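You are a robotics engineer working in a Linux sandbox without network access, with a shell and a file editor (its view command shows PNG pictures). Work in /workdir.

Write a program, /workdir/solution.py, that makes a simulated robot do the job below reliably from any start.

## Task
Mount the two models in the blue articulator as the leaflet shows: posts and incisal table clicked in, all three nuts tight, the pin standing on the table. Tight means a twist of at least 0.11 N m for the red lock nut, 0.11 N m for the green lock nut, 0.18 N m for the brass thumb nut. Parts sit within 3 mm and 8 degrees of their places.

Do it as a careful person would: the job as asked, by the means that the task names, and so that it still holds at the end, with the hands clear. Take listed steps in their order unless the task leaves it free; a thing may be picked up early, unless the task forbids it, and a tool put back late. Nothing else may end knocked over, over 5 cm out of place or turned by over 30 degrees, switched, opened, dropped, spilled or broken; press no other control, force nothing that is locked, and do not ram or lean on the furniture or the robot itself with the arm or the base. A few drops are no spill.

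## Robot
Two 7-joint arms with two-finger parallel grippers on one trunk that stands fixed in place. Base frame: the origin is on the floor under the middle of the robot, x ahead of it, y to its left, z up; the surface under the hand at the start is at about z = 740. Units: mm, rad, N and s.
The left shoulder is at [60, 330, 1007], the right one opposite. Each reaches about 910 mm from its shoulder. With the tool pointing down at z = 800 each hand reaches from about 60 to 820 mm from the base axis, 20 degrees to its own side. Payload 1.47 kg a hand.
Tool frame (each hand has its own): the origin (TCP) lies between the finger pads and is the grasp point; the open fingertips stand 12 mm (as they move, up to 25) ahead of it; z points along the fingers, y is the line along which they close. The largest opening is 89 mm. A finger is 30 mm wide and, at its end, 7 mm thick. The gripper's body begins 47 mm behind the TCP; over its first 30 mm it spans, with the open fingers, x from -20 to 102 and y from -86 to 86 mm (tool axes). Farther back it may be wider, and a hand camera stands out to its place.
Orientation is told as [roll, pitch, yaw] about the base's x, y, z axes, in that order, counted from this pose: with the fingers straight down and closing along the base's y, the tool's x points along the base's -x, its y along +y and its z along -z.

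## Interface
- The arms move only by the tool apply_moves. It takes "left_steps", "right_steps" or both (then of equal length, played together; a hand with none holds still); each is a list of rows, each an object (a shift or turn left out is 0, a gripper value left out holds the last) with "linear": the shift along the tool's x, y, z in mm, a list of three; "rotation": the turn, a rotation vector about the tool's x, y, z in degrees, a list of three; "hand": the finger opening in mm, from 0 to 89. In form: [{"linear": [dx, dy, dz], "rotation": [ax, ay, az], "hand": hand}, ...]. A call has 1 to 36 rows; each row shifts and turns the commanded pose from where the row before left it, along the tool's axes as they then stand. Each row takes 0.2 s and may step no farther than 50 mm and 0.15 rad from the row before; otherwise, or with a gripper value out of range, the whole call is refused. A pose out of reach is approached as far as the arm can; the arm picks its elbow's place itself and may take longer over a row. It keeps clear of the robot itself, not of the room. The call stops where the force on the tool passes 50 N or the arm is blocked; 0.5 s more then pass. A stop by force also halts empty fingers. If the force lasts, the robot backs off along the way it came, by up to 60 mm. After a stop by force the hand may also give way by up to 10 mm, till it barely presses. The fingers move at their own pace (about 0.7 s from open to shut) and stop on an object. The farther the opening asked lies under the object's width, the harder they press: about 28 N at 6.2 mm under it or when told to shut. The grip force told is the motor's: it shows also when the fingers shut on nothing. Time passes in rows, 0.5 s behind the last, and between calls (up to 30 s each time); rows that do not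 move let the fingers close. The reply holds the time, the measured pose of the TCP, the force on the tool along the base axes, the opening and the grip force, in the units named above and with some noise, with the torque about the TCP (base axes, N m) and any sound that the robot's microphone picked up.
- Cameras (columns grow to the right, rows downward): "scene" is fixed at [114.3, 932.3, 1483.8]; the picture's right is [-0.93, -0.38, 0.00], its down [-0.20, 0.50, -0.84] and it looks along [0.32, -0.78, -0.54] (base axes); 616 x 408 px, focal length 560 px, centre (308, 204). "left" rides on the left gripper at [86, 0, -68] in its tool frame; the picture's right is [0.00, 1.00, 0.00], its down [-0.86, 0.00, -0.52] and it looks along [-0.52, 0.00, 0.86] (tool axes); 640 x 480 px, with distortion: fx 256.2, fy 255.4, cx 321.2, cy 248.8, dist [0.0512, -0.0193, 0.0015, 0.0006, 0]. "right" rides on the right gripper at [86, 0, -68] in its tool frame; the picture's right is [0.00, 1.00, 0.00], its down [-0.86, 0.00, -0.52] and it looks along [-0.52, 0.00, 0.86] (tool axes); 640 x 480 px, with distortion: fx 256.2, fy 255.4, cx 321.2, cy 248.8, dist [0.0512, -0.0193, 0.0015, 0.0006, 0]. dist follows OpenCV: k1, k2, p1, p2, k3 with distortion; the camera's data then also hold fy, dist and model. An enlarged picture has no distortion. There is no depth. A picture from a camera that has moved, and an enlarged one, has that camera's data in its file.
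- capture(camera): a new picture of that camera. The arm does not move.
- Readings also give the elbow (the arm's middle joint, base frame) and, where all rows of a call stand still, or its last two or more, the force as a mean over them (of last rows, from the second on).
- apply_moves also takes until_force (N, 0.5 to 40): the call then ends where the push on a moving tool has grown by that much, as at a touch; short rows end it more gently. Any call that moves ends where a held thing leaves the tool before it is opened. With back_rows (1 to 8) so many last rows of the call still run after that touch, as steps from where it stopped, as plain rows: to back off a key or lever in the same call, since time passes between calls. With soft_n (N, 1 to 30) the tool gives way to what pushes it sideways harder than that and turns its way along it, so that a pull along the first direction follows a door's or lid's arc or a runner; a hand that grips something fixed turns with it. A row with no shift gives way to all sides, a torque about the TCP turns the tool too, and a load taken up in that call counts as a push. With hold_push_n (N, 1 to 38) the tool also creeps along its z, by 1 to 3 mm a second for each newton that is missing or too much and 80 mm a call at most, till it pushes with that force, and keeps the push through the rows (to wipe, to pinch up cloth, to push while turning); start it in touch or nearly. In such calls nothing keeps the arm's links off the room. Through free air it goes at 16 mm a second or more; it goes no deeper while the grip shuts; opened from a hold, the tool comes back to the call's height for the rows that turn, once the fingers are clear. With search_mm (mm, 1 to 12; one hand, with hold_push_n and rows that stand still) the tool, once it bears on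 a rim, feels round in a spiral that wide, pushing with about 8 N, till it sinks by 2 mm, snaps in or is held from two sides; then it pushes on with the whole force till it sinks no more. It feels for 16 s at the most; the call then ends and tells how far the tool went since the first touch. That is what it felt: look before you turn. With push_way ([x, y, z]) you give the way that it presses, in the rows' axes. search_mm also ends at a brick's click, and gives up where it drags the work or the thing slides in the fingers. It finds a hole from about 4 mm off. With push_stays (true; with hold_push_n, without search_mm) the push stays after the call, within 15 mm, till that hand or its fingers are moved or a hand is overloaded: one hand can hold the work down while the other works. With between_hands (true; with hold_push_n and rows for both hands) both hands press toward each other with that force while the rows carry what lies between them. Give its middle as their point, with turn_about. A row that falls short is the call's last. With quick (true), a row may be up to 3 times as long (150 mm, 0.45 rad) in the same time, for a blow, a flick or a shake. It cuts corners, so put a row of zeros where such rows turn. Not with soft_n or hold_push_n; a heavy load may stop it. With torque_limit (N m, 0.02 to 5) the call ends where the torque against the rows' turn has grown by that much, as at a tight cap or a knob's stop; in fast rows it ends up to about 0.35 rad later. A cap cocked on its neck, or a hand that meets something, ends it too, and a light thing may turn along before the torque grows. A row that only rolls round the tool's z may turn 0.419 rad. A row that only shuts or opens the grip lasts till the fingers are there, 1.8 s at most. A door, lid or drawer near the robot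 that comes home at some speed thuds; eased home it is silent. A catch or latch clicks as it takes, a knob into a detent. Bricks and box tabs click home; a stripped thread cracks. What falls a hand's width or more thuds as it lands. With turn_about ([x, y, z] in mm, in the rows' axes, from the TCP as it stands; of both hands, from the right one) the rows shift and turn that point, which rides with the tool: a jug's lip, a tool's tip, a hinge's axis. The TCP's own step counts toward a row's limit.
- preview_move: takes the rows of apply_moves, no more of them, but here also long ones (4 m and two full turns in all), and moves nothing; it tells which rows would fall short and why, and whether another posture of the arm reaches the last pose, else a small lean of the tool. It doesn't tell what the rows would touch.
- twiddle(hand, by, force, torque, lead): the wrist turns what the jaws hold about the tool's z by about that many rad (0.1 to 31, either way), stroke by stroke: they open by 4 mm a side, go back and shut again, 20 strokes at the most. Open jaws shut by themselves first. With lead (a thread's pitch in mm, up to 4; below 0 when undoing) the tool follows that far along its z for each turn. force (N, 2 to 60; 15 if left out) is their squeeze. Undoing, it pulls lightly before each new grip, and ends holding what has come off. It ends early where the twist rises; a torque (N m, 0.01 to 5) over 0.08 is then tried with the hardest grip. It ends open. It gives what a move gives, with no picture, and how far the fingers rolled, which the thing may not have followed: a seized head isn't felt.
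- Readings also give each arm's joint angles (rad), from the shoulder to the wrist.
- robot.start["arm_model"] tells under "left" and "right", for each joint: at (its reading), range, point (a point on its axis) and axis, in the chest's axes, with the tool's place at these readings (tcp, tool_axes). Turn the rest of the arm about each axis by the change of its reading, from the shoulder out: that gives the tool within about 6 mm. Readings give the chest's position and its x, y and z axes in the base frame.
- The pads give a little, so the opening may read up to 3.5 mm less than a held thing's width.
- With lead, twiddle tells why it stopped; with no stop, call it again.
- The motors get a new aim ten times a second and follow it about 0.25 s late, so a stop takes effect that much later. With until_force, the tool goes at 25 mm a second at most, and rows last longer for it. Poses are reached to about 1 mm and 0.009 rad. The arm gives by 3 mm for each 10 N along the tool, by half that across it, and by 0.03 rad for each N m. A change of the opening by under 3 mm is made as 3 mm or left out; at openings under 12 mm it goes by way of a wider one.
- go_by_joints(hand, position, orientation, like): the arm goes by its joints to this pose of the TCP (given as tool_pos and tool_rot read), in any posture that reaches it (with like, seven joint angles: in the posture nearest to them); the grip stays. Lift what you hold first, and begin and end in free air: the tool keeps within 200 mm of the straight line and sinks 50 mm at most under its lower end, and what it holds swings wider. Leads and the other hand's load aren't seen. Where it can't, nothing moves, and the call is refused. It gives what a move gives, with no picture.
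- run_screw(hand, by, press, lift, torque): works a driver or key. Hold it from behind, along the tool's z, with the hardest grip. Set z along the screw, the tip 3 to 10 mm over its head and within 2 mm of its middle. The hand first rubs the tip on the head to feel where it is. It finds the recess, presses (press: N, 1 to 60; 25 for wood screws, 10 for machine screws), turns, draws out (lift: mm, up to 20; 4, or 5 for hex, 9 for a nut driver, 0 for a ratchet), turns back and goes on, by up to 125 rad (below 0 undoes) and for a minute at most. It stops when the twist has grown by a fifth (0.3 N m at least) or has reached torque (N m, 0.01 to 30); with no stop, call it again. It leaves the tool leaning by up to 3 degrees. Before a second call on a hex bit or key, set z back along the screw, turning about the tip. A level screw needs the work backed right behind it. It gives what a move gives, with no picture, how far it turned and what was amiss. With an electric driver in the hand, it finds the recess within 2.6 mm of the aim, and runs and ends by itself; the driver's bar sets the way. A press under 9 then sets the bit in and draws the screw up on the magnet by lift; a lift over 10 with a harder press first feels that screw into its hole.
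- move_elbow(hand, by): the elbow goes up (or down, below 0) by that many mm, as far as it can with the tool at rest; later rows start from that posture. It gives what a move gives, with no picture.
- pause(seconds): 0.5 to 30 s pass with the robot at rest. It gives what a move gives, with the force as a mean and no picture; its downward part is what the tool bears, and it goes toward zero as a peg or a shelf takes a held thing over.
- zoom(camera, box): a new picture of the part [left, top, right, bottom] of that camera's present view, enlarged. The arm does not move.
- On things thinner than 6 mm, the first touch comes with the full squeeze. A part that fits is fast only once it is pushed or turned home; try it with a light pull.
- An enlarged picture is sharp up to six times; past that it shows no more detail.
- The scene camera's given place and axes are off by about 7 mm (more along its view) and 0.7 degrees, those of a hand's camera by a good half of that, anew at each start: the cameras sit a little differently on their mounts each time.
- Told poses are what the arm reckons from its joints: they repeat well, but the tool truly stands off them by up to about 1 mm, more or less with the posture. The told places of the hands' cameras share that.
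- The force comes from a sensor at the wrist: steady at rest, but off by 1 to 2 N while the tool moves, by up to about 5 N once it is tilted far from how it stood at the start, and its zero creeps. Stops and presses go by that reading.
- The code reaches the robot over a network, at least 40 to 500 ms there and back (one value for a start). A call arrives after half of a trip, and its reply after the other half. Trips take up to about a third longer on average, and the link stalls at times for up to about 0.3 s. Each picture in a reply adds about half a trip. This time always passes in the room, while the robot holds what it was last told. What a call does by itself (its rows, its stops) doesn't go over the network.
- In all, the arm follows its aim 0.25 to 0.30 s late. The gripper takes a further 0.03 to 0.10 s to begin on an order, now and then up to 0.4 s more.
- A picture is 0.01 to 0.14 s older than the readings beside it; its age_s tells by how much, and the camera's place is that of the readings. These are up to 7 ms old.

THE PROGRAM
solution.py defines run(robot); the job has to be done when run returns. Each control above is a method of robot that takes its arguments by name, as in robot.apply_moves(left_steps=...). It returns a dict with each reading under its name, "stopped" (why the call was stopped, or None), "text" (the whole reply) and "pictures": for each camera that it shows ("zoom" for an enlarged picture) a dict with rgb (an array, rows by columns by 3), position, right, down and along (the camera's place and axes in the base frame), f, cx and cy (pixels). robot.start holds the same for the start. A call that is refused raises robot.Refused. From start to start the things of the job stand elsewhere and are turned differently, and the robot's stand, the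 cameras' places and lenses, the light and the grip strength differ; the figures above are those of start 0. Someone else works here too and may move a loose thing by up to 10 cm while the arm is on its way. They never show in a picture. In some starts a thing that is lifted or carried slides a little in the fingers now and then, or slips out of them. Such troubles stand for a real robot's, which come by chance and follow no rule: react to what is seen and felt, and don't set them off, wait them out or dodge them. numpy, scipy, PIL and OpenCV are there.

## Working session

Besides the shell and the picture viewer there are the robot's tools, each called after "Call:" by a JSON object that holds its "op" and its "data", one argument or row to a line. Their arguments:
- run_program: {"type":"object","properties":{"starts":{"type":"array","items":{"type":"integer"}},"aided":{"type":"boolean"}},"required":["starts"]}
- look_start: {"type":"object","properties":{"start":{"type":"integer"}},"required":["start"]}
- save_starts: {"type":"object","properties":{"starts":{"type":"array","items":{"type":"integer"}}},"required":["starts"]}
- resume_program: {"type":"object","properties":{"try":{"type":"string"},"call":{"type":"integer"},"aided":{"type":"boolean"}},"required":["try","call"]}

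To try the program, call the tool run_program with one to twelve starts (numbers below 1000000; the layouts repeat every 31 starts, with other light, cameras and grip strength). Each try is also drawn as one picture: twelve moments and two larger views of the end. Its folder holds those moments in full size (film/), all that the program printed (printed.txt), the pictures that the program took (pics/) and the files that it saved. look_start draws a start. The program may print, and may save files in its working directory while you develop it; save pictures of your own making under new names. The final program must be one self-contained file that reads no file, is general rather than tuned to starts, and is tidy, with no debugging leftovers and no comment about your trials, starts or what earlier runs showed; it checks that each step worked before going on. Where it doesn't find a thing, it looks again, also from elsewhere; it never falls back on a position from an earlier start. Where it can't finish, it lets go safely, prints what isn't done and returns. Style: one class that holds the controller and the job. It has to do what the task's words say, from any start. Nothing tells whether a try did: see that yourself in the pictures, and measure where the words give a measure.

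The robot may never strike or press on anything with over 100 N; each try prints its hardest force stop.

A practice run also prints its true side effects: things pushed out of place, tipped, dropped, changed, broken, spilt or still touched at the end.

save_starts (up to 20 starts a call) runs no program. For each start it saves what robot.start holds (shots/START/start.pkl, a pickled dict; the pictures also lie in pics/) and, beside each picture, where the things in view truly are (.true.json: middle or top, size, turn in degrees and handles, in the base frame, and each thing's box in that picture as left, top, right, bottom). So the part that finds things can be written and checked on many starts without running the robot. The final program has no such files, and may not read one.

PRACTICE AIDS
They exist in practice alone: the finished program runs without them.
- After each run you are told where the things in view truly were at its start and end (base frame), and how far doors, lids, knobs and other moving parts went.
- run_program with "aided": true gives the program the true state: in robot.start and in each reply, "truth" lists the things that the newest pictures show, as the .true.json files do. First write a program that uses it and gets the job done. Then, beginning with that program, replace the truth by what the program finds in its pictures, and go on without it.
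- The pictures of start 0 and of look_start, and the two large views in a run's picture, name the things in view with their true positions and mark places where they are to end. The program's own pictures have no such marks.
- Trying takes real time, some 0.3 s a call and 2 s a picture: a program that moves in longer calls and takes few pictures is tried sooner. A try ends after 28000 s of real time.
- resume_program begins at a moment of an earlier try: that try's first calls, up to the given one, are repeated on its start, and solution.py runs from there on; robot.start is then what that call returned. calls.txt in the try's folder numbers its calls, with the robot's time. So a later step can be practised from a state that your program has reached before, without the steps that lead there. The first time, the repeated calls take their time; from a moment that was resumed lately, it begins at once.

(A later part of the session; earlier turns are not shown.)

```bash
cd /workdir && sed -n 1,400p src/c_job.py
```

```text
GOOD, FAIR = 0.38, 0.3  # shares of a model's edges that a sure and a likely fit meet


class Articulator:
    """The controller of both arms, and the job."""

    def __init__(self, robot):
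        self.robot = robot
        self.reading = dict(robot.start)
        self.parts = make_parts()
        self.aim = {hand: self.tool(hand) for hand in SIDE}
        self.mount = {hand: MOUNT for hand in SIDE}
        self.shoulder = {hand: np.add(robot.start['chest position'], robot.start['arm_model'][hand]['point'][0])
                         for hand in SIDE}
        self.lens = {hand: robot.start['pictures'][hand] for hand in SIDE}
        self.parked = set()
        self.where = {}
        self.held = None
        self.mounted = []
        self.racked = set(RACKED)
        self.attempts = dict.fromkeys(ORDER, 0)
        self.strangers = np.zeros((0, 3))
        self.snapped = False
        self.bias = 0.0

    # ------------------------------------------------------------ moving

    def note(self, reply):
        self.reading.update(reply)
        self.snapped |= 'snap' in str(reply.get('heard'))
        return reply

    def tool(self, hand):
        T = np.eye(4)
        T[:3, :3] = Rotation.from_euler('xyz', self.reading[hand + '_tool_rot']).as_matrix()
        T[:3, 3] = self.reading[hand + '_tool_pos']
        return T @ DOWN

    def opening(self, hand):
        return self.reading[hand + '_grip_width']

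    def force(self, hand):
        return np.array(self.reading[hand + '_contact_force'], float)

    def holding(self, hand):
        return self.held is not None and self.held.hand == hand

    def play(self, hand, poses, grip=None, rest=0, **options):
        """Takes the tool through the poses, one a row. Returns why it was stopped, if it was."""
        poses = list(poses) + [poses[-1] if len(poses) else self.aim[hand]] * rest
        for first in range(0, len(poses), 36):
            rows = []
            for T in poses[first:first + 36]:
                step = inv(self.aim[hand]) @ T
                rows.append({'linear': step[:3, 3].tolist(), 'rotation': (turn_of(step) / DEG).tolist()})
                self.aim[hand] = T
            if grip is not None:
                rows[0]['hand'] = float(np.clip(grip, 0, 89))
            stopped = self.note(self.robot.apply_moves(**{hand + '_steps': rows}, **options))['stopped']
            distance, angle = gap(self.aim[hand], self.tool(hand))
            if stopped or distance > 2 or angle > 0.015 or 'hold_push_n' in options:
                self.aim[hand] = self.tool(hand)
            if stopped or (distance > 6 or angle > 0.06) and 'hold_push_n' not in options:
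                return stopped or 'fell short'
        return None

    def line(self, hand, goal, step=40.0, **options):
        return self.play(hand, between(self.aim[hand], goal, step), **options)

    def approach(self, hand, goal, height):
        """Sinks to about a height over the goal, taking out the lag that friction leaves in the joints."""
        self.line(hand, self.within_reach(hand, raised(goal, max(height + 4, self.aim[hand][2, 3] - goal[2, 3]))), 15)
        for level in height + np.array([4, 2, 1, 0, -0.5, -1, -1.5]):
            stopped = self.line(hand, raised(goal, level), 4, rest=2, until_force=7)
            if stopped:
                return stopped
            miss, self.bias = inv(raised(goal, level)) @ self.tool(hand), self.force(hand)[2]
            if level < height + 3 and np.hypot(*(self.tool(hand) - goal)[:2, 3]) < 0.35:
                break
            self.aim[hand] = raised(goal, level) @ pose(0.6 * miss[:3, 3], 0.6 * turn_of(miss))
        return None

    def grip(self, hand, opening):
        self.play(hand, [], grip=opening, rest=3)

    def slack(self, hand, T):
        """How much farther the arm could stretch at this pose."""
        flange = T[:3, 3] - 247 * T[:3, 2] - self.shoulder[hand]
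        along = flange @ T[:3, 2]
        return 631 - np.hypot(along, np.linalg.norm(flange - along * T[:3, 2]) - 76)

    def within_reach(self, hand, T):
        inward = unit((self.shoulder[hand] - T[:3, 3]) * [1, 1, 0])
        for _ in range(4):
            T = pose(inward * max(0.0, -self.slack(hand, T))) @ T
        return T

    def bearing(self, hand, point):
        return np.arctan2(point[1] - self.shoulder[hand][1], point[0] - self.shoulder[hand][0])

    def wrist(self, hand, T):
        """The wrist's turn, from its stop with the camera toward the shoulder."""
        return wrap(SIDE[hand] * (yaw_of(T) - self.bearing(hand, T[:3, 3])) - 155 * DEG) + 155 * DEG

    def obstacles(self, *without):
        clouds = [apply(T, self.parts[name].model.cloud) for name, T in self.where.items() if name not in without]
        return np.concatenate(clouds + [self.strangers])

    def route(self, hand, goal, rise, retreat):
        """Up, across and down, with the wrist turning the way round that its joint allows."""
        start = self.aim[hand]
        turned = self.reading[hand + '_joint angles'][6] + np.pi - 15 * DEG
        first = turned + wrap(self.wrist(hand, start) - turned)
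        yaws = [self.bearing(hand, T[:3, 3]) + SIDE[hand] * w for T, w in ((start, first), (goal, self.wrist(hand, goal)))]
        leans = [flat(yaw=-yaw) @ T for yaw, T in zip(yaws, (start, goal))]
        corners = [start]
        for t in np.linspace(0, 1, 2 + int(max(abs(yaws[1] - yaws[0]) / 0.25, gap(start, goal)[0] / 78))):
            T = flat(yaw=yaws[0] + t * (yaws[1] - yaws[0])) @ leans[0] @ pose(turn=t * turn_of(inv(leans[0]) @ leans[1]))
            T[:3, 3] = start[:3, 3] + t * (goal[:3, 3] - start[:3, 3])
            T[0, 3] -= retreat * min(1.0, 4 * t, 4 - 4 * t)
            if rise:
                T[2, 3] = max(start[2, 3], goal[2, 3]) + rise
            corners.append(self.within_reach(hand, T))
        corners.append(goal)
        return [T for A, B in zip(corners, corners[1:]) if np.dot(gap(A, B), [1, 100]) > 0.01 for T in between(A, B)]

    def fly(self, hand, goal, grip=None):
        """Goes to a pose in free air, by the lowest route that keeps clear of everything."""
        cloud, opening = self.obstacles(), max(self.opening(hand), grip or 0)
        load = self.holding(hand) and (cKDTree(cloud), apply(self.held.pose, self.parts[self.held.name].model.cloud[::3]))

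        def clearance(T):
            free = min(hand_clearance(T, opening, cloud), *heights(T, opening))
            if load:
                points = apply(T, load[1])
                free = min(free, load[0].query(points, distance_upper_bound=40)[0].min(), points[:, 2].min() - TABLE)
            return free

        wanted = min(18.0, clearance(self.aim[hand]) - 1, clearance(goal) - 1)
        best, path = -1.0, []
        for rise, retreat in ((0, 0), (1, 0), (30, 0), (60, 0), (95, 0), (60, 70), (130, 0), (110, 80), (170, 130)):
            poses = self.route(hand, goal, rise, retreat)
            free = min(map(clearance, poses), default=wanted)
            if free > best:
                best, path = free, poses
            if free >= wanted:
                break
        stopped = self.play(hand, path, grip=grip, rest=2)
        if not stopped and gap(self.tool(hand), goal)[0] > 1.5:
            stopped = self.line(hand, goal, rest=2)
        return not stopped and np.dot(gap(self.tool(hand), goal), [1, 100]) < 8

    def travel(self, hand, goal, grip=None):
        """Takes a hand to a pose over the work, with the other one out of its way."""
        self.park('left' if hand == 'right' else 'right')
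        if self.twisted(hand):
            self.note(self.robot.move_elbow(hand=hand, by=150))
            self.aim[hand] = self.tool(hand)
        if self.twisted(hand) and not self.holding(hand):
            self.park(hand)
        self.parked.discard(hand)
        return self.fly(hand, goal, grip)

    def twisted(self, hand):
        return np.abs(np.take(self.reading[hand + '_joint angles'], [2, 4])).max() > 1.0

    def park(self, hand):
        """Takes a hand aside and, if its arm has wound itself up, back to a plain posture."""
        rest = tool_pose(self.shoulder[hand] + (400, 200 * SIDE[hand], -20), 120 * DEG * SIDE[hand])
        if hand in self.parked:
            return
        if self.tool(hand)[2, 3] < rest[2, 3] + 40:
            self.fly(hand, rest)
        if self.twisted(hand) or gap(self.tool(hand), rest)[0] > 10:
            try:
                self.note(self.robot.go_by_joints(hand=hand, position=rest[:3, 3].tolist(), orientation=[0, 0, yaw_of(rest)],
                                                  like=[-0.45, -0.1, 0, 2.1, 0, 1.15, -1.5]))
                self.aim[hand] = self.tool(hand)
            except self.robot.Refused:
                self.fly(hand, rest)
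        self.parked.add(hand)

    # ------------------------------------------------------------ looking

    def pixels(self, hand, T, points):
        """Where points would lie in the hand camera's whole picture with the tool at T."""
        lens, d = self.lens[hand], apply(inv(T @ self.mount[hand]), points)
        xy = d[:, :2] / np.maximum(d[:, 2:], 1.0)
        r2 = np.minimum((xy ** 2).sum(1, keepdims=True), 2.5)
        return xy * (1 + lens['dist'][0] * r2 + lens['dist'][1] * r2 ** 2) * lens['f'] + [lens['cx'], lens['cy']]

    def shoot(self, hand, points, margin=0.0, name=None):
        """An enlarged picture of the points and a margin round them, with what could hide the named part in it."""
        T, size = self.tool(hand), np.array(self.lens[hand]['rgb'].shape[1::-1])
        pixels = self.pixels(hand, T, np.concatenate([points + d for d in np.r_[np.eye(3)[:2], -np.eye(3)[:2]] * margin]))
        low, high = pixels.min(0) - 3, pixels.max(0) + 3
        half = size * np.clip(((high - low) / size).max(), 1 / 6, 1) / 2
        middle = np.clip((low + high) / 2, half, size - half)
        area = np.round(np.r_[middle - half, middle + half]).astype(int).tolist()
        picture = self.robot.zoom(camera=hand, box=area)['pictures']['zoom']
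        axes = np.stack([picture['right'], picture['down'], picture['along']], 1)
        T[:3, :3] = Rotation.from_matrix(axes @ MOUNT[:3, :3].T).as_matrix()
        carried = {self.held.name: T @ self.held.pose} if self.holding(hand) else {}
        others = [(self.parts[other].model, at) for other, at in {**self.where, **carried}.items()
                  if other != name and np.linalg.norm(at[:2, 3] - points[:, :2].mean(0)) < 200]
        return SimpleNamespace(hand=hand, tool=T, camera=T @ self.mount[hand], f=picture['f'], cx=picture['cx'],
                               cy=picture['cy'], image=cv2.GaussianBlur(picture['rgb'].astype(np.float32), (0, 0), 1.0),
                               others=[(finger_model(round(self.opening(hand))), T)] + others)

    def wide_view(self, hand):
        view = self.shoot(hand, apply(self.tool(hand), [(0, 0, 200)]), 900)
        view.tones = tones(view)
        return view

    def measure(self, hand, name, guess, span=4.0, swing=6 * DEG, doubt=(0.6, 0.004)):
        """Fits a part within span and swing of a guess; doubt is that in its height and lean."""
        p = self.parts[name]
        shot = self.shoot(hand, apply(guess, p.model.corners), span + 2, name)
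        step = max(1.0, span / 9)
        turn = 1.6 * step / np.linalg.norm((p.model.high - p.model.low)[:2] / 2.4)
        count = int(min(swing, np.pi / p.fold) / turn + 0.5) if p.fold else 0
        poses = [about(guess, guess[:3, 3], (0, 0, k * turn)) for k in range(-count, count + 1)]
        spread = (3, 3, doubt[0], doubt[1], doubt[1], 0.1 if p.fold else 1e-4)
        fits = [refine([shot], p.model, T, spread, 1.5 * step)
                for T in search([shot], p.model, poses, lattice(np.eye(3)[:2], span, step), step)]
        return max(fits, key=lambda fit: fit[1], default=(guess, 0.0)) + (shot,)

    def fit_held(self, shot, guess, span, swing, keep):
        """The best fit of the held part, slid by span and swung by swing degrees at most between the pads."""
        p, step = self.parts[self.held.name], max(1.0, span / 14)
        pads = apply(shot.tool, (0, 0, fingertip(self.opening(shot.hand)) - self.held.hold.depth / 2))
        poses = [about(guess, pads, shot.tool[:3, 1] * a * DEG) for a in range(-swing, swing + 1, 3)]
        spread = (1, 1, 0.6, 0.03, 0.03, 0.04 if p.fold else 1e-4)
        starts = [guess] + search([shot], p.model, poses, lattice(shot.tool[:3, [0, 2]].T, span, step), step, keep)
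        fits = [refine([shot], p.model, T, spread, 2.0) for T in starts]
        return max(fits, key=lambda fit: fit[1] + 0.03 * (fit is fits[0]))

    def measure_held(self, hand):
        """Finds how the part sits between the fingers, looking again if it has moved far. Returns the score."""
        name = self.held.name
        for _ in range(3):
            shot = self.shoot(hand, apply(self.tool(hand) @ self.held.pose, self.parts[name].model.corners), 7, name)
            guess = shot.tool @ self.held.pose
            near = self.fit_held(shot, guess, 6, 12, 2)
            far = self.fit_held(shot, self.fit_held(shot, guess, 21, 27, 6)[0], 5, 12, 3)
            T, score = far if far[1] > near[1] + 0.05 else near
            self.held.pose = inv(shot.tool) @ T
            if np.dot(gap(guess, T), [1, 30]) < 4:
                break
        return score

    def go_round(self, hand, points, distance):
        """Stops the hand at up to five poses round the points, from which its camera sees them ahead of the fingers."""
        middle, cloud = (points.min(0) + points.max(0)) / 2, self.obstacles()
        sight = apply(self.mount[hand], (0, -0.17 * distance, 0.985 * distance))
        for turn, tilts in ((25, (-15, -25)), (85, (10, -5, -20)), (150, (0, 20, 35, 50)), (225, (20, 35, 5, 50)),
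                            (295, (-10, 5, -25))):
            for tilt in tilts:
                T = tool_pose(middle, self.bearing(hand, middle) + SIDE[hand] * turn * DEG, tilt * DEG)
                T = self.within_reach(hand, T @ pose(-sight))
                pixels = self.pixels(hand, T, points)
                seen = (pixels > 10).all() and (pixels < (630, 340)).all()
                if seen and 10 * DEG < self.wrist(hand, T) < 320 * DEG and hand_clearance(T, 89, cloud) > 25:
                    if self.travel(hand, T, 89):
                        yield T
                    break

    def calibrate(self, hand):
        """Finds how the camera sits on the hand, from views of the frame all round."""
        frame, shots = self.parts['frame'].model, []
        for _ in self.go_round(hand, apply(self.where['frame'], frame.corners), 240):
            guess = shots[-1].seen if shots else self.where['frame']
            T, _, shot = self.measure(hand, 'frame', guess, 18, 6 * DEG, (5, 0.015))
            shot.seen, score = refine([shot], frame, T, (3, 3, 5, 0.02, 0.02, 0.02))
            shot.edges = find_edges(shot, frame, shot.seen, 0.8)
            shots += [shot] * int(score > 0.4)
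        if len(shots) < 3:
            return False
        start, mount = flat(*shots[0].seen[:2, 3], TABLE, yaw_of(shots[0].seen)), self.mount[hand]

        def errors(x):
            return np.concatenate([edge_errors(s.edges, start @ flat(*x[6:10]),
                                               pose(x[10 + 3 * k:13 + 3 * k]) @ s.tool @ mount @ pose(x[:3], x[3:6]))
                                   for k, s in enumerate(shots)])

        spread = np.r_[4, 4, 5, 0.008, 0.008, 0.008, 20, 20, 0.2, 0.1, np.full(3 * len(shots), 0.25)]
        x = np.zeros(len(spread))
        for tolerance in (15, 5, 1.5, 0.5, 0.3):
            x, score = solve(errors, [s.edges for s in shots], x, spread, tolerance)
        if score > 0.4:
            self.mount[hand], self.where['frame'] = mount @ pose(x[:3], x[3:6]), start @ flat(*x[6:10])
        return score > 0.4

    # ------------------------------------------------------------ finding

    def survey(self, names, everywhere=False):
        """Looks over the table for these parts, first where the first one was. Returns the views, and what is missing."""
        before, quality, views = dict(self.where), dict.fromkeys(names, 0.0), []
        stations = [('left', 420, 150), ('left', 680, 150), ('right', 420, -290), ('right', 680, -290)]
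        if not everywhere and names[0] in before:
            stations.sort(key=lambda s: np.linalg.norm(before[names[0]][:2, 3] - s[1:] - (60, 0)))
        further = [('right', 540, -70), ('left', 540, 330), ('right', 540, -460), ('left', 330, -60)]
        for hand, x, y in stations + further:
            if min(quality.values()) > 0.2 and (len(views) >= len(stations) or not everywhere):
                break
            T = tool_pose((0, 0, 0), np.pi, 27 * DEG)
            T = self.within_reach(hand, pose((x, y, TABLE + 380) - apply(T, self.mount[hand][:3, 3])) @ T)
            if not self.travel(hand, T, None if self.holding(hand) else 89):
                continue
            view = self.wide_view(hand)
            views.append(view)
            for name in names:
                p = self.parts[name]
                for likeness, guess in spots(view, p.model, p.colour, p.fold):
                    if name == 'rack':
                        likeness, guess = self.face_rack(view, likeness, guess, before)
                    known = quality[name] > 0.3 and gap(guess, self.where[name])[0] < 25
                    if likeness > max(0.35, quality[name]) and not known:
                        swing = 12 * DEG if np.ptp(p.model.corners) > 100 else np.pi
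                        T, score, _ = self.measure(hand, name, guess, 16, swing, (3, 0.01))
                        if score > FAIR and likeness * score > quality[name]:
                            quality[name] = likeness * score
                            self.settle(name, upright(T))
        return views, [name for name in names if not quality[name]]

    def face_rack(self, view, likeness, guess, before):
        """Tells the rack from other white bars, and which way round it stands, by its last place or its posts."""
        posts, turns = ('green post', 'red post'), [guess, guess @ flat(yaw=np.pi)]
        if 'rack' in before:
            T = min(turns, key=lambda T: gap(T, before['rack'])[1])
            return 1.5 * likeness * (gap(T, before['rack'])[0] < 130), T
        shares = []
        for T in turns:
            pixels = [project(view, apply(T @ RACKED[name], [[(x, y, 65) for x in (-12, -6, 0, 6, 12) for y in (-12, 0, 12)]]))[0]
                      for name in posts]
            shares.append(np.mean([min(1.0, 5 * sample(painted(view, self.parts[name].colour).astype(np.float32), at).mean())
                                   for name, at in zip(posts, pixels)]))
        return 1.8 * likeness * max(shares), turns[np.argmax(shares)]

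    def settle(self, name, T):
        """Notes where a part stands, and with it what it carries."""
        if name == 'frame':
            self.where.update({rider: T @ inv(self.where[name]) @ self.where[rider] for rider in self.mounted})
        if name == 'rack':
            self.where.update({rider: T @ RACKED[rider] for rider in self.racked})
        self.where[name] = T

    def map_table(self, names):
        """Finds these parts, and takes everything else on the table as something to keep clear of."""
        views, missing = self.survey(names, everywhere=True)
        if missing:
            raise RuntimeError('cannot find the ' + ' or the '.join(missing))
        self.strangers = relief(views, [(self.parts[name].model, self.where[name]) for name in names])

    def hunt(self, name):
        """Looks round the place where a part was last, and finds it whichever way up it lies. Tells if it did."""
        p, last = self.parts[name], self.where[name]
        place = np.r_[apply(last, p.model.middle)[:2], TABLE]
        hand = max(SIDE, key=lambda hand: self.slack(hand, tool_pose(place, 0)))
        alike = [(self.parts[other].model, T) for other, T in self.where.items()
                 if other != name and self.parts[other].colour == p.colour]
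        views = [self.wide_view(hand) for _ in self.go_round(hand, place + lattice(np.eye(3)[:2], 40, 40), 280)]
        found = lumps(views, p.colour, alike, self.obstacles(name)) if len(views) > 1 else []
        found = [(np.linalg.norm(point - place) - 25 * np.log(size), point) for point, size in found
                 if cKDTree(self.strangers[:, :2]).query(point[:2])[0] > 6]
        for _, point in sorted(found, key=lambda f: f[0])[:3]:
            reach = np.linalg.norm(p.model.corners - p.head, axis=1).max() + 6
            ring = point + np.c_[circle(reach, corners=8), np.zeros(8)]
            shots = [self.shoot(hand, ring, 0, name) for _ in self.go_round(hand, point + 0.6 * (ring - point), 220)]
            shots.sort(key=lambda shot: -painted_share(shot, point, p.colour))
            T, score = fit_any_way(shots, p.model, p.fold, p.head, point) if len(shots) > 1 else (last, 0.0)
            if score > GOOD:
                self.racked.discard(name)
                self.where[name] = upright(T) if standing(T) else T
                return True
        return False

    def find(self, name, fallen=False):
        """Looks for a part that has been moved, on its own or with the rack, or that has fallen."""
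        last = self.where[name]
        if name in self.racked:
            self.survey(['rack'])
            if gap(last, self.where[name])[0] > 6:
                return
        ways = [] if name in RACKED else [lambda: not self.survey([name])[1]]
        if name in ORDER:
            ways.insert(0 if fallen else 1, lambda: self.hunt(name))
        if not any(way() for way in 2 * ways):
            raise RuntimeError(f'cannot find the {name}')

    def locate(self, hand, name):
        """Measures a part from where the hand is. Tells if it was there; if not, it is looked for."""
        guess = self.where[name]
        tumbled = lean_of(guess) > 10 * DEG
        for span, swing in ((5, 6 * DEG), (16, 25 * DEG))[:2 - tumbled]:
            T, score, _ = self.measure(hand, name, guess, span, swing, (0.6, 0.004) if standing(guess) else (0.8, 0.03))
            if score > (FAIR if tumbled else GOOD):
                self.settle(name, upright(T) if standing(guess) else guess if tumbled and gap(T, guess)[0] < 2 else T)
                return True
        self.find(name, tumbled)
```

```bash
cd /workdir && sed -n 400,800p src/c_job.py
```

```text
        self.find(name, tumbled)
        return False

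    # ------------------------------------------------------------ choosing a grasp

    def awkwardness(self, hand, T, opening, lift, cloud):
        """What speaks against gripping or letting go at this pose, coming from above; inf if it can't be done."""
        lean, (tips, body) = lean_of(T @ DOWN) / DEG, heights(T, opening)
        if lean > 80 or tips < 0.3 or body < 3:
            return np.inf
        slack, wrist = min(self.slack(hand, T), self.slack(hand, raised(T, lift))), abs(self.wrist(hand, T) / DEG - 166)
        if slack < 0 or wrist > 156 - max(0.0, lean - 25):
            return np.inf
        cloud = cloud[cloud[:, 2] > TABLE + min(tips, body) - 2]
        free = min(body + 10, *(hand_clearance(raised(T, h), opening, cloud) for h in (0, lift / 2, lift)))
        if free < 1.5:
            return np.inf
        return lean / 2 + 60 / free + 30 / (slack + 8) + 0.15 * max(0.0, wrist - 125)

    def best_target(self, name, hand, hold, G, targets, cloud, limit=np.inf):
        """The cost and pose of the best target for a part in the grasp G, if one comes under the limit."""
        p, best = self.parts[name], (limit, None)
        for target in targets:
            cost = drawback(p, target)
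            if cost < best[0]:
                cost += self.awkwardness(hand, target @ G, hold.width + 7, max(40, p.entry + 8), cloud)
                best = (cost, target) if cost < best[0] else best
        return best

    def plan(self, name, source, targets, ways, limit=np.inf):
        """The handiest hand, and of the ways a hold and grasp, for taking a part from its source to one of the targets."""
        clouds = [self.obstacles(*[name] * (lean_of(source) < 10 * DEG)),
                  self.obstacles(name, *self.mounted * (name == 'frame'))]
        near = [cloud[np.linalg.norm(cloud[:, :2] - T[:2, 3], axis=1) < 340] for cloud, T in zip(clouds, [source] + targets)]
        best = None
        for (hold, G), hand in product(ways, SIDE):
            cost = (hand in self.parked) + 0.7 * min(gap(self.aim[hand], source @ G)[1], 1.0)
            if cost + lean_of(source @ G @ DOWN) / DEG / 2 < limit:
                cost += self.awkwardness(hand, source @ G, min(89, hold.width + 12), 40, near[0])
            if cost + lean_of(source @ G @ DOWN) / DEG / 2 < limit:
                more, target = self.best_target(name, hand, hold, G, targets, near[1], limit - cost)
                if target is not None:
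                    limit = cost + more
                    best = SimpleNamespace(cost=limit, name=name, hand=hand, hold=hold, grasp=G, target=target)
        return best

    def seats(self, name):
        """All the poses that count as a part's seat."""
        fold = self.parts[name].fold or 12
        return [self.where['frame'] @ self.parts[name].seat @ flat(yaw=2 * np.pi * k / fold) for k in range(fold)]

    def nearest_seat(self, name):
        return min(self.seats(name), key=lambda T: gap(T, self.where[name])[1])

    def plan_mounting(self, name, source):
        return self.plan(name, source, self.seats(name), self.parts[name].grips, self.parts[name].tilt)

    def clearings(self, name, shun=()):
        """Free places for a part in easy reach, best first, each as its poses at twelve turns."""
        places = np.array(list(product(range(390, 640, 20), range(-380, 340, 20))), float)
        cloud = np.concatenate([self.obstacles(name), *shun])
        room = cKDTree(cloud[:, :2]).query(places)[0] - np.linalg.norm(self.parts[name].model.corners[:, :2], axis=1).max()
        merit = np.where(room > 8, np.minimum(room, 55), -np.inf)
        merit -= 0.08 * np.linalg.norm(places - (480, self.where['frame'][1, 3] / 2), axis=1)
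        while np.isfinite(merit.max()):
            place = places[merit.argmax()]
            merit[np.linalg.norm(places - place, axis=1) < 70] = -np.inf
            yield [flat(*place, TABLE, yaw * DEG) for yaw in range(0, 360, 30)]

    # ------------------------------------------------------------ handling

    def push(self, hand, force, **options):
        """Presses straight down for a moment, giving way sideways."""
        options = options or {'soft_n': 2 if force > 10 else 1}
        return self.play(hand, [], rest=10, hold_push_n=float(np.clip(force + self.bias, 1, 38)),
                         push_way=(-self.aim[hand][2, :3]).tolist(), **options)

    def touch(self, hand, goal, height, force=5):
        """Sinks from a height over the goal till something bears the hand."""
        return (self.approach(hand, goal, height)
                or self.line(hand, raised(goal, -8), 1.5, until_force=force))

    def rise(self, hand, height, **options):
        return self.line(hand, self.within_reach(hand, raised(self.aim[hand], height)), 10, rest=1, **options)

    def pick(self, plan):
        """Looks at the part once more and grips it. Tells if the fingers have it."""
        name, hand, width = plan.name, plan.hand, plan.hold.width
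        seen = self.where[name]
        self.travel(hand, self.within_reach(hand, raised(seen @ plan.grasp, 75)), 89)
        if not self.locate(hand, name):
            return False
        goal = self.where[name] @ plan.grasp
        if np.dot(gap(seen, self.where[name]), [1, 40]) > 8 or self.slack(hand, raised(goal, 40)) < -5:
            return False
        self.grip(hand, width + 12)
        self.fly(hand, raised(goal, 40))
        if not self.line(hand, goal, 5, until_force=6, rest=1):
            self.grip(hand, 0)
            if -5 < self.opening(hand) - width < 2.5:
                self.held = SimpleNamespace(name=name, hand=hand, hold=plan.hold, source=self.where.pop(name))
                self.held.pose = inv(self.tool(hand)) @ self.held.source
                return True
            self.grip(hand, width + 12)
        self.rise(hand, 60)
        return False

    def still_held(self):
        """Tells if the part is between the fingers and, if so, how it sits. If it has gone, it is looked for."""
        name, hand = self.held.name, self.held.hand
        if self.opening(hand) > 3:
            self.held.sure = self.measure_held(hand) > GOOD
            return True
        self.where[name], self.held = upright(self.tool(hand) @ self.held.pose), None
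        self.survey([name])
        return False

    def carry(self, target):
        """Takes the held part over a target. Tells if it is still held there."""
        hand, height = self.held.hand, max(55, self.parts[self.held.name].entry + 20)
        self.travel(hand, self.within_reach(hand, raised(target @ inv(self.held.pose), height)))
        return self.still_held()

    def let_go(self, lift=True):
        name, hand = self.held.name, self.held.hand
        self.where[name] = self.tool(hand) @ self.held.pose
        self.grip(hand, self.held.hold.width + 8)
        self.held = None
        if lift:
            self.rise(hand, 35)
            self.rise(hand, 35)
            self.grip(hand, 89)

    def put_down(self, target):
        """Stands the held part on the table, or back in the rack."""
        name, hand = self.held.name, self.held.hand
        if self.carry(target):
            self.touch(hand, target @ inv(self.held.pose), 25 if name in RACKED else 6, 4)
            self.let_go()
            if name not in RACKED:
                self.where[name] = upright(self.where[name])

    def put_back(self):
        """Gets rid of the held part, at a free place."""
        name, hand, tool = self.held.name, self.held.hand, inv(self.held.pose)
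        cloud = self.obstacles()
        for targets in [] if name in RACKED else self.clearings(name):
            costs = [self.awkwardness(hand, T @ tool, self.held.hold.width + 8, 40, cloud) for T in targets]
            if np.isfinite(min(costs)):
                return self.put_down(targets[np.argmin(costs)])
        return self.put_down(self.held.source)

    def set_aside(self, name, shun=()):
        """Moves a part to a free place from which it can be mounted, clear of the shunned points."""
        p = self.parts[name]
        for targets in self.clearings(name, shun):
            if not len(shun):
                targets = [T for T in targets if self.plan(name, T, self.seats(name), p.grips, 0)]
            plan = targets and self.plan(name, self.where[name], targets, p.grips + p.spare, 44)
            if plan:
                if self.pick(plan):
                    self.rise(plan.hand, 40)
                    self.put_down(plan.target)
                return
        raise RuntimeError(f'cannot get hold of the {name}')

    # ------------------------------------------------------------ bringing the frame within reach

    def workable(self, frame, margin):
        """Tells if a hand can stand straight over each lock nut with the frame at this pose."""
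        over = [frame @ self.parts[name].seat @ grasp(self.parts[name].grips[0], 0) for name in ('green nut', 'red nut')]
        return all(max(self.slack(hand, raised(T, 40)) for hand in SIDE) > margin for T in over)

    def plan_shift(self):
        """The shortest way to a workable pose of the frame: that pose, the ground swept and the parts in the way."""
        frame, outline = self.where['frame'], self.parts['frame'].model.cloud
        outline, best = outline[outline[:, 2] < 3], None
        loose = [name for name in self.where if name not in self.mounted and name not in RACKED and name != 'frame']
        clouds = {name: apply(self.where[name], self.parts[name].model.cloud) for name in loose}
        fixed = cKDTree(np.r_[self.strangers, clouds.pop('rack')][:, :2])
        trees = {name: cKDTree(cloud[:, :2]) for name, cloud in clouds.items()}
        steps = product(range(-150, 1, 5), range(-90, 91, 10), range(-20, 21, 10))
        for cost, (x, y, yaw) in sorted((np.hypot(x, y) + 0.8 * abs(yaw), (x, y, yaw)) for x, y, yaw in steps):
            if best and cost > best[0]:
                break
            goal = pose((x, y, 0)) @ frame @ flat(yaw=yaw * DEG)
            if not self.workable(goal, 5):
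                continue
            swept = np.concatenate([apply(T, outline) for T in between(frame, goal, 15) or [goal]])
            if fixed.query(swept[:, :2], distance_upper_bound=14)[0].min() > 14:
                blockers = [name for name, tree in trees.items() if tree.query(swept[:, :2], distance_upper_bound=14)[0].min() < 14]
                if not best or cost + 30 * len(blockers) < best[0]:
                    best = (cost + 30 * len(blockers), goal, swept, blockers)
        if not best:
            raise RuntimeError('there is no room for the frame within reach')
        return best[1:]

    def shift_frame(self):
        """Slides the frame toward the robot, by a socket or a post, if its lock nuts would be out of reach."""
        for _ in range(10):
            if self.workable(self.where['frame'], -5 if self.mounted else 1) or 'red nut' in self.mounted:
                return
            goal, swept, blockers = self.plan_shift()
            if blockers:
                self.set_aside(blockers[0], [swept])
                continue
            handles = self.parts['frame'].grips if 'red post' in self.mounted else self.parts['frame'].spare
            plan = self.plan('frame', self.where['frame'], [goal], handles, 32)
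            if not plan:
                break
            if self.pick(plan):
                self.line(plan.hand, goal @ inv(self.held.pose), 3, rest=2)
                moved, self.where['frame'] = self.tool(plan.hand) @ self.held.pose, self.held.source
                self.grip(plan.hand, plan.hold.width + 10)
                self.held = None
                self.settle('frame', upright(moved))
                self.rise(plan.hand, 75)
                self.grip(plan.hand, 89)
                self.locate(plan.hand, 'frame')
        raise RuntimeError('cannot bring the frame within reach')

    # ------------------------------------------------------------ mounting

    def offset(self, seat):
        """How far the held part stands above its seat, and how far to the side."""
        shift = (inv(seat) @ self.tool(self.held.hand) @ self.held.pose)[:3, 3]
        return shift[2], np.hypot(*shift[:2])

    def true_seat(self, hand, name, place):
        """A part's seat, shifted as far as the part that it goes onto stands off its own."""
        seat, base = self.where['frame'] @ place, BASES.get(name)
        if not base:
            return seat
        T, score, _ = self.measure(hand, base, self.where[base], 3, 3 * DEG, (0.6, 0.01))
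        if score > GOOD + 0.1:
            self.where[base] = T
        point = raised(seat, self.parts[name].snug - 4)[:3, 3]
        shift = apply(self.where[base] @ inv(self.nearest_seat(base)), point) - point
        return pose(np.clip(shift, -3, 3) * [1, 1, 0]) @ seat

    def set_in(self, plan):
        """Lowers the held part into its seat. Tells if it went down as far as it should; if not, it is put back."""
        name, hand, p = plan.name, plan.hand, self.parts[plan.name]
        place, force = inv(self.where['frame']) @ plan.target, 3 if name in THREADS or name == 'pin' else 8
        for attempt in range(6):
            if not self.carry(self.where['frame'] @ place):
                return False
            if not self.locate(hand, 'frame'):
                continue
            seat = self.true_seat(hand, name, place)
            goal, highest = seat @ inv(self.held.pose), p.rest + 1.2 + 0.2 * attempt
            if not self.held.sure or self.slack(hand, raised(goal, p.entry + 6)) < -5:
                break
            self.touch(hand, goal, p.snug)
            self.push(hand, force)
            crosswise = name == 'white plate' and 2.5 < self.offset(seat)[0] < 6.5
            if self.offset(seat)[0] > highest + 1 and not crosswise and (attempt or name.endswith('post')):
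                self.push(hand, 10, search_mm=4)
                self.push(hand, force)
            high, aside = self.offset(seat)
            if p.rest * (name not in CLICKS) - 2 < high < highest and aside < 3.5:
                return True
            self.rise(hand, p.entry + 10 - min(high, p.entry))
            if crosswise:
                place = min((place @ flat(yaw=way * np.pi / 2) for way in (-1, 1)),
                            key=lambda T: abs(self.wrist(hand, self.where['frame'] @ T @ inv(self.held.pose)) - 165 * DEG))
        self.put_back()
        return False

    def feel_top(self, name, top):
        """Sets nearly shut fingers on a face of a mounted part. Returns the hand, and the pose for a seated part."""
        face, cloud = self.where['frame'] @ self.parts[name].seat, self.obstacles(name)
        poses = [face @ tool_pose((0, 0, top + fingertip(8)), turn * DEG) for turn in (90, 270)]
        hand, goal = min(product(SIDE, poses), key=lambda way: self.awkwardness(*way, 8, 30, cloud) + 5 * (way[0] in self.parked)
                         + gap(self.aim[way[0]], way[1])[1])
        self.travel(hand, self.within_reach(hand, raised(goal, 45)))
        self.grip(hand, 8)
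        self.touch(hand, goal, 16)
        return hand, goal

    def press_home(self, name):
        """Presses a part from above, harder and harder, till it clicks."""
        for _ in range(3):
            if self.snapped:
                break
            hand, _ = self.feel_top(name, CLICKS[name])
            for force in (12, 22, 31, 38, 38):
                if not self.snapped:
                    self.push(hand, force)
            self.push(hand, 1, soft_n=2)
            self.grip(hand, 14)
            self.rise(hand, 35)
            self.rise(hand, 35, grip=89)
            self.locate(hand, 'frame')
        return self.snapped

    def roll(self, hand, angle, step, **options):
        turns = np.linspace(0, angle, int(abs(angle) / step) + 2)[1:]
        return self.play(hand, [self.aim[hand] @ flat(yaw=turn) for turn in turns], **options)

    def tighten(self, hand, name):
        """Runs a nut down its stud and gives it its twist. Tells if it is then down and tight."""
        (pitch, twist), hold = THREADS[name], self.parts[name].grips[0]
        nut = (self.where['frame'] @ self.parts[name].seat)[:3, 3]
        height = self.where[name][2, 3] + hold.floor + fingertip(hold.width)
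        axis = tool_pose((*nut[:2], height), self.bearing(hand, nut) + SIDE[hand] * 165 * DEG)
        self.grip(hand, hold.width + 14)
        self.play(hand, self.route(hand, axis, 0, 0), rest=2)
        self.grip(hand, 0)
        self.push(hand, 3)
        for _ in range(4):
            reply = self.note(self.robot.twiddle(hand=hand, by=31, force=15, torque=0.08, lead=pitch))
            self.aim[hand] = self.tool(hand)
            if reply['stopped'] or self.aim[hand][2, 3] < height - self.parts[name].rest - 2:
                break
        tight = False
        for _ in range(4):
            self.grip(hand, hold.width + 12)
            self.roll(hand, -0.9, 0.2)
            self.grip(hand, 0)
            self.push(hand, 8, soft_n=2)
            tight = 'torque' in str(self.roll(hand, 0.87, 0.025, hold_push_n=8, torque_limit=twist))
            if tight:
                break
        self.grip(hand, hold.width + 12)
        self.rise(hand, 35)
        self.rise(hand, 35, grip=89)
        self.locate(hand, 'frame')
        hand, goal = self.feel_top(name, 14.2)
        high = self.tool(hand)[2, 3] - goal[2, 3]
        self.rise(hand, 35)
        self.rise(hand, 35, grip=89)
        return tight and abs(high) < 2

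    def sits(self, hand, name, leeway):
        """Tells if a part is seen in its seat, level and true to within the leeway, in mm and degrees."""
        self.locate(hand, 'frame')
        seat = self.nearest_seat(name)
        T, score, _ = self.measure(hand, name, seat, 4, doubt=(1.5, 0.02))
        distance, angle = gap(T, seat)
        self.where[name] = T if score > FAIR else seat
        return score < FAIR or distance < leeway and lean_of(T) < leeway * DEG and angle < 2 * leeway * DEG

    def install(self, name):
        """Takes one part to its seat and fastens it there."""
        leeway = 3.5 if name in CLICKS or name in THREADS or name == 'pin' else 2.3
        for _ in range(10):
            self.shift_frame()
            plan = self.plan_mounting(name, self.where[name])
            if not plan:
                self.set_aside(name)
                continue
            if not self.pick(plan):
                continue
            self.snapped = False
            self.rise(plan.hand, 40)
            if not self.set_in(plan):
                continue
            self.let_go(lift=name not in THREADS)
            self.mounted.append(name)
            if name in THREADS and not self.tighten(plan.hand, name):
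                raise RuntimeError(f'the {name} does not tighten')
            if name in CLICKS and not self.press_home(name):
                raise RuntimeError(f'the {name} does not click in')
            hand = next(hand for hand in SIDE if hand not in self.parked)
            if self.sits(hand, name, leeway):
                return
            leeway = min(3.5, leeway + 0.4)
            self.mounted.remove(name)
        raise RuntimeError(f'the {name} does not go into its seat')

    def prepare(self):
        """Finds the frame, calibrates both cameras on it, and then finds all the rest."""
        for hand in SIDE:
            self.park(hand)
        self.map_table(['frame'])
        for hand in SIDE:
            for attempt in range(3):
                if self.calibrate(hand):
                    break
                self.survey(['frame'])
        self.map_table([name for name in self.parts if name not in RACKED])

    def run(self):
        try:
            self.prepare()
            for name in ORDER:
                self.install(name)
            print('All parts are mounted.')
        except (RuntimeError, self.robot.Refused) as trouble:
            print(f'Stopped: {trouble}. Not done:', ', '.join(name for name in ORDER if name not in self.mounted))
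            if self.held:
                self.put_back()
        for hand in SIDE:
            self.park(hand)
```

```bash
cd /workdir && cat src/d_dev.py src/e_run.py dev/off.py dev/sv.py dev/lg.py dev/pics.py dev/ends.py dev/full.py dev/x.py; ls dev runs | head -120
```

```text
# ================================================================ DEV HARNESS
import pickle, os, time, traceback
from PIL import Image
np.set_printoptions(suppress=True, precision=2, linewidth=170)
TRUE={'articulator frame':('frame',(0,-6.5,10.5)),'post rack':('rack',(0,0,12)),'black mounting plate':('black plate',(0,0,6)),'incisal table':('incisal table',(0,0,7.5)),
 'yellow lower model':('lower model',(0,-1,11.5)),'purple bite record':('bite record',(0,-3.8,4)),'green upper model':('upper model',(0,-1,14)),'white mounting plate':('white plate',(0,0,15)),
 'green post':('green post',(0,3.1,47)),'red post':('red post',(0,3.1,47)),'upper arm':('upper arm',(0,-8.5,8)),'green lock nut':('green nut',(0,0,7)),'red lock nut':('red nut',(0,0,7)),'brass thumb nut':('brass nut',(0,0,7)),'incisal pin':('pin',(0,0,43))}
def true_poses(things):
    return {TRUE[t['name']][0]:flat(*t['centre'],t['yaw']*DEG)@pose(-np.array(TRUE[t['name']][1])) for t in things or [] if t['name'] in TRUE}
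def ps(T): return f"{T[:3,3].round(1)} rpy{(Rotation.from_matrix(T[:3,:3]).as_euler('xyz')/DEG).round(1)}"
def log(*a):
    with open('log.txt','a') as f: print(*a,file=f)
class Spy:
    def __init__(s,robot): s.r=robot; s.start=robot.start; s.Refused=robot.Refused; s.n=0; s.truth={}; s.fresh={}; s.loud=False; s.h='right'; s.t=0; s.take(robot.start)
    def take(s,r):
        if r.get('truth'): s.fresh={t['name']:t for t in r['truth']}; s.truth.update(s.fresh)
    def __getattr__(s,k):
        def call(**kw):
            try: r=getattr(s.r,k)(**kw)
            except s.Refused as e: log('REFUSED',k,e); s.n+=1; raise
            s.n+=1; s.take(r); s.t=r.get('time_s',s.t)
            if k not in('zoom','capture'):
                extra=[l for l in r['text'].split('\n') if not l.startswith(('left_','right_','chest','time_s','left joints','right joints','truth')) and 'an f, cx' not in l and l!='taken' and not l.startswith('stops so far')]
                h=s.h=kw.get('hand') or ('left' if 'left_steps' in kw else 'right' if 'right_steps' in kw else s.h)
                line=' '.join(map(str,(f"   #{s.n} t={r.get('time_s')} {h[0]} {k.replace('apply_moves','')}",*[f'{a}={b}' for a,b in kw.items() if 'steps' not in a and a not in('push_way','like','position','orientation','hand')],r.get(h+'_tool_pos'),'F',r.get(h+'_contact_force'),'w',r.get(h+'_grip_width'),'|',' / '.join(extra).replace('the commanded pose now lies on the row','@').split('@')[0].replace('the force on the tool changed by as much as was asked','TOUCH')[:330])))
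                with open('all.txt','a') as f: print(line,'M',r.get(h+'_ft_torque'),np.round(r[h+'_joint angles'],1),file=f)
                if extra or s.loud or k=='move_elbow': log(line,*([np.round(r[h+'_joint angles'],1)] if k=='move_elbow' else []))
            return r
        return call
def draw(shot,items,name):
    im=np.clip(255*(shot.image/np.percentile(shot.image,99))**.75,0,255).astype(np.uint8)
    for m,T,others in items:
        for u in project(shot,apply(T,m.points[visible(shot,m,T,others)]))[0]: cv2.circle(im,tuple(np.round(np.clip(u,-1e4,1e4)*16).astype(int).tolist()),12,(255,255,0),-1,cv2.LINE_AA,4)
    os.makedirs('ov',exist_ok=True); Image.fromarray(im).save(f'ov/{name}.jpg',quality=88)
class Dev(Articulator):
    def __init__(s,robot,state=None):
        spy=Spy(robot)
        if state:
            d=pickle.load(open(state,'rb')); spy.start={**d['start'],**robot.start,'pictures':d['start']['pictures']}; spy.n=d['n']; spy.truth={**d['truth'],**spy.truth}
        Articulator.__init__(s,spy); s.events=[]
        if state:
            for k,v in d['attrs'].items(): setattr(s,k,v)
    def save(s,tag):
        attrs={k:v for k,v in s.__dict__.items() if k not in('robot','parts','last_shot')}
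        attrs['reading']={k:v for k,v in s.reading.items() if k not in('pictures',)}
        os.makedirs('st',exist_ok=True)
        pickle.dump(dict(attrs=attrs,n=s.robot.n,truth=s.robot.truth,start=s.robot.start),open(f'st/{s.robot.n}.pkl','wb')); log(f'==== {tag}: call {s.robot.n} t={s.reading["time_s"]}')
    def event(s,text): s.events.append(f'#{s.robot.n} {text}'); log('!!',text)
    def shoot(s,*a,**k):
        s.last_shot=shot=Articulator.shoot(s,*a,**k); shot.n=s.robot.n
        os.makedirs('shots',exist_ok=True)
        pickle.dump(dict(shot={k:v for k,v in shot.__dict__.items() if k!='image'},where=dict(s.where),held=s.held and dict(s.held.__dict__),opening=s.opening(shot.hand),truth=dict(s.robot.truth)),open(f'shots/{shot.n}.pkl','wb'))
        return shot
    def err(s,name,T):
        t=[t for n,t in s.robot.fresh.items() if n in TRUE and TRUE[n][0]==name]
        if not t: return ''
        t=t[0]; f=s.parts[name].fold
        return f" err{(apply(T,TRUE[t['name']][1])-t['centre']).round(1)}"+(f" {wrap(yaw_of(T)-t['yaw']*DEG,2*np.pi/f)/DEG:.0f}" if f else '')+(f" tilt {t['tilt']}" if t.get('tilt') else '')
    def measure(s,hand,name,guess,*a,**k):
        T,score,shot=r=Articulator.measure(s,hand,name,guess,*a,**k)
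        draw(shot,[(s.parts[name].model,T,s.in_the_way(shot,name))],f'{shot.n:04d}_{name.replace(" ","_")}')
        log(f'  #{shot.n} measure {name} {score:.2f} {ps(T)} d={(inv(guess)@T)[:3,3].round(1)}{s.err(name,T)}'); return r
    def measure_held(s,hand,*a,**k):
        old=s.held.pose; r=Articulator.measure_held(s,hand,*a,**k); shot=s.last_shot; n=s.held.name
        draw(shot,[(s.parts[n].model,shot.tool@s.held.pose,s.in_the_way(shot,n))],f'{shot.n:04d}_held_{n.replace(" ","_")}')
        d,a=gap(old,s.held.pose)
        if d>4 or a>5*DEG or r<0.4: s.event(f'held {n} {r:.2f} {d:.0f}mm {a/DEG:.0f}deg')
        log(f'  #{shot.n} held {n} {r:.2f} change {ps(inv(old)@s.held.pose)} w={s.opening(hand)}{s.err(n,shot.tool@s.held.pose)}'); return r
    def offset(s,seat):
        r=Articulator.offset(s,seat); t=f'  offset {ps(inv(seat)@s.tool(s.held.hand)@s.held.pose)} F{s.force(s.held.hand)} bias {s.bias}'
        if t!=getattr(s,'_t',''): log(t)
        s._t=t; return r
    def install(s,name):
        s.save(name); return Articulator.install(s,name)
    def pick(s,pl):
        log(f'PICK {pl.name} {pl.hand} lean {lean_of(pl.grasp@DOWN)/DEG:.0f} cost {pl.cost:.0f}'); r=Articulator.pick(s,pl)
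        if not r: s.event('pick failed '+pl.name)
        return r
    def push(s,hand,force,**k):
        if 'search_mm' in k: s.event('search '+str(s.held and s.held.name))
        s.robot.loud=True; r=Articulator.push(s,hand,force,**k); s.robot.loud=False; return r
    def survey(s,names,everywhere=False):
        if not everywhere: s.event(f'survey {names}')
        return Articulator.survey(s,names,everywhere)
    def calibrate(s,hand):
        r=Articulator.calibrate(s,hand); log('CAL',hand,r,ps(inv(MOUNT)@s.mount[hand]))
        if not r: s.event('calibration failed '+hand)
        return r
    def fly(s,hand,goal,*a,**k):
        r=Articulator.fly(s,hand,goal,*a,**k)
        if not r: s.event(f'fly short {gap(s.tool(hand),goal)[0]:.0f} mm')
        return r
    def set_aside(s,name,*a): s.event('aside '+name); return Articulator.set_aside(s,name,*a)
    def put_back(s,*a): s.event('put back '+s.held.name); return Articulator.put_back(s,*a)
    def plan_shift(s): r=Articulator.plan_shift(s); s.event(f'shift {(r[0]-s.where["frame"])[:2,3].round()} {r[2]}'); return r
    def set_in(s,pl):
        r=Articulator.set_in(s,pl)
        if not r: s.event('set_in failed '+pl.name)
        return r
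    def approach(s,hand,goal,height):
        s._miss=[]; s._goal=goal; r=Articulator.approach(s,hand,goal,height); log('  approach',' '.join(s._miss)); s._goal=None; return r
    def touch(s,hand,goal,*a):
        r=Articulator.touch(s,hand,goal,*a); log('  touch',(s.tool(hand)-goal)[:3,3].round(1),f'{gap(s.tool(hand),goal)[1]/DEG:.1f}'); return r
    def line(s,hand,*a,**k):
        r=Articulator.line(s,hand,*a,**k)
        if getattr(s,'_goal',None) is not None: s._miss.append('%.1f,%.1f'%tuple((s.tool(hand)-s._goal)[:2,3]))
        return r
    def sits(s,hand,name,*a):
        r=Articulator.sits(s,hand,name,*a)
        if not r: s.event('does not sit '+name)
        return r
    def feel_top(s,name,top):
        h,G=r=Articulator.feel_top(s,name,top); log('  top felt',name,ps(inv(G)@s.tool(h))); return r
    def go(s,job=None):
        t=time.time()
        try: (job or s.run)()
        except Exception: print(traceback.format_exc()[-900:])
        print(f't={s.robot.t} real={time.time()-t:.0f} calls={s.robot.n};','; '.join(s.events)[:600])


def run(robot):
    Articulator(robot).run()
import sys,pickle,glob
sys.path.insert(0,'/workdir'); sys.path.insert(0,'/workdir/dev')
from solution import *
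from PIL import Image
def state(run,start,n=None):
    fs=sorted(glob.glob(f'/workdir/runs/{run:03d}_start{start}/st/*.pkl'),key=lambda f:int(f.split('/')[-1][:-4]))
    f=fs[-1] if n is None else [f for f in fs if int(f.split('/')[-1][:-4])<=n][-1]
    d=pickle.load(open(f,'rb')); a=Articulator(SimpleNamespace(start=d['start']))
    for k,v in d['attrs'].items(): setattr(a,k,v)
    a.truth=d['truth']; return a
def topview(a,extra=(),out='/tmp/m.png'):
    im=np.full((730,1200,3),255,np.uint8)
    def dots(P,c):
        for x,y,z in P[np.argsort(P[:,2])]: cv2.circle(im,(int(540-y),int(1000-x)),2,c or (255,int(max(0,220-3*(z-740))),0),-1)
    dots(a.strangers,None)
    for n,T in a.where.items(): dots(apply(T,a.parts[n].model.cloud),(0,0,200))
    for P in extra: dots(P,(0,160,0))
    Image.fromarray(im[100:,100:1100]).save(out)
import sys,glob,pickle,os
sys.path.insert(0,'/workdir'); sys.path.insert(0,'/workdir/dev')
from solution import *
from pics import zoom_map
def shots(k,run=19):
    d=f'/workdir/runs/{run:03d}_start{k}'; out=[]; th={}
    for n,f in zoom_map(d).items():
        r=pickle.load(open(f'{d}/shots/{n}.pkl','rb')); s=SimpleNamespace(**r['shot']); s.opening=r['opening']; th.update(r['truth']); s.n=n
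        s.image=cv2.GaussianBlur(np.array(Image.open(f).convert('RGB')).astype(np.float32),(0,0),1.0); out.append(s)
    return out,th
import sys,re
# lg.py RUN START from to [all]
f=f'/workdir/runs/{int(sys.argv[1]):03d}_start{sys.argv[2]}/'+('all.txt' if len(sys.argv)>5 else 'log.txt'); n=0
for l in open(f):
    m=re.search(r'#(\d+)',l)
    if m: n=int(m.group(1))
    if int(sys.argv[3])<=n<=int(sys.argv[4]): print(re.sub(r'  +',' ',l.rstrip())[:230])
import sys,glob,os,numpy as np
sys.path.insert(0,'/workdir/dev')
from mont import mont
from PIL import Image
def zoom_map(run):
    calls=[l.split() for l in open(run+'/calls.txt') if l.strip() and l.split()[0].isdigit()]
    ns=[int(c[0]) for c in calls if c[3]=='zoom']
    if os.path.isdir(run+'/shots'): ns=sorted(int(f[:-4]) for f in os.listdir(run+'/shots'))
    fs=sorted(glob.glob(run+'/pics/*_zoom.png'),key=lambda f:int(os.path.basename(f).split('_')[0]))
    return dict(zip(ns[len(ns)-len(fs):],fs))
def load(f,g=.75):
    a=np.array(Image.open(f).convert('RGB')).astype(float); return np.clip(255*(a/np.percentile(a,99.5))**g,0,255).astype(np.uint8)
if __name__=='__main__':
    a=sys.argv[1].split("."); run=glob.glob("/workdir/runs/%03d_start%s"%(int(a[0]),a[1] if len(a)>1 else "*"))[0]; ns=sys.argv[2:]; zm=zoom_map(run); ims=[]
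    for n in ns:
        if n.startswith('o'): ims.append(np.array(Image.open(glob.glob(run+'/ov/%04d_*'%int(n[1:]))[0])))
        else: ims.append(load(zm[int(n)]))
    cols=1 if len(ims)==1 else 2 if len(ims)<=4 else 3 if len(ims)<=9 else 4
    mont(ims,cols,'/tmp/m.png',min(1,1400/640/cols),ns)
import sys,glob,pickle
sys.path.insert(0,'/workdir')
from solution import *
P=make_parts()
for r in sys.argv[1:]:
  for d in sorted(glob.glob(f'/workdir/runs/{int(r):03d}_*')):
    n=max(int(f.split('/')[-1][:-4]) for f in glob.glob(d+'/shots/*.pkl')); th=pickle.load(open(f'{d}/shots/{n}.pkl','rb'))['truth']
    W=true_poses(th.values()); out=d.split('start')[1]+':'
    for k in ORDER:
        T=inv(P[k].seat)@inv(W['frame'])@W[k]; a=wrap(yaw_of(T),2*np.pi/P[k].fold)/DEG if P[k].fold else 0
        if np.linalg.norm(T[:3,3])>1.7 or abs(a)>3.5 or k in('upper model','white plate'): out+=f' {k} {T[:3,3].round(1).tolist()} {a:.0f};'
    print(out[:260])
print(th['white mounting plate'])
def run(robot):
    Dev(robot).go()
def run(robot):
    d=Dev(robot,'/workdir/runs/022_start46/st/172.pkl')
    d.go(lambda:[d.install(n) for n in ORDER[4:9]])
dev:
cal0.py
e1.py
e2.py
e3.py
e4.py
e5.py
e6.py
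e7.py
ends.py
full.py
geo.py
joint.py
lg.py
lib0.py
m_frame.py
m_parts.py
m_parts2.py
m_parts3.py
mont.py
mount0.pkl
off.py
pics.py
reach1.py
rect.py
scores.py
sv.py
x.py

runs:
002_start0
003_start0
004_start0
005_start0
006_start0
007_start0
008_start0
009_start0
010_start0
011_start0
012_start0
013_start0
014_start0
015_start0
016_start0
017_start0
018_start0
019_start0
019_start1
019_start10
019_start11
019_start2
019_start3
019_start4
019_start5
019_start6
019_start7
019_start8
019_start9
020_start0
021_start1
021_start14
021_start2
021_start3
022_start35
022_start36
022_start37
022_start38
022_start39
022_start40
022_start41
022_start42
022_start43
022_start44
022_start45
022_start46
023_start46
```

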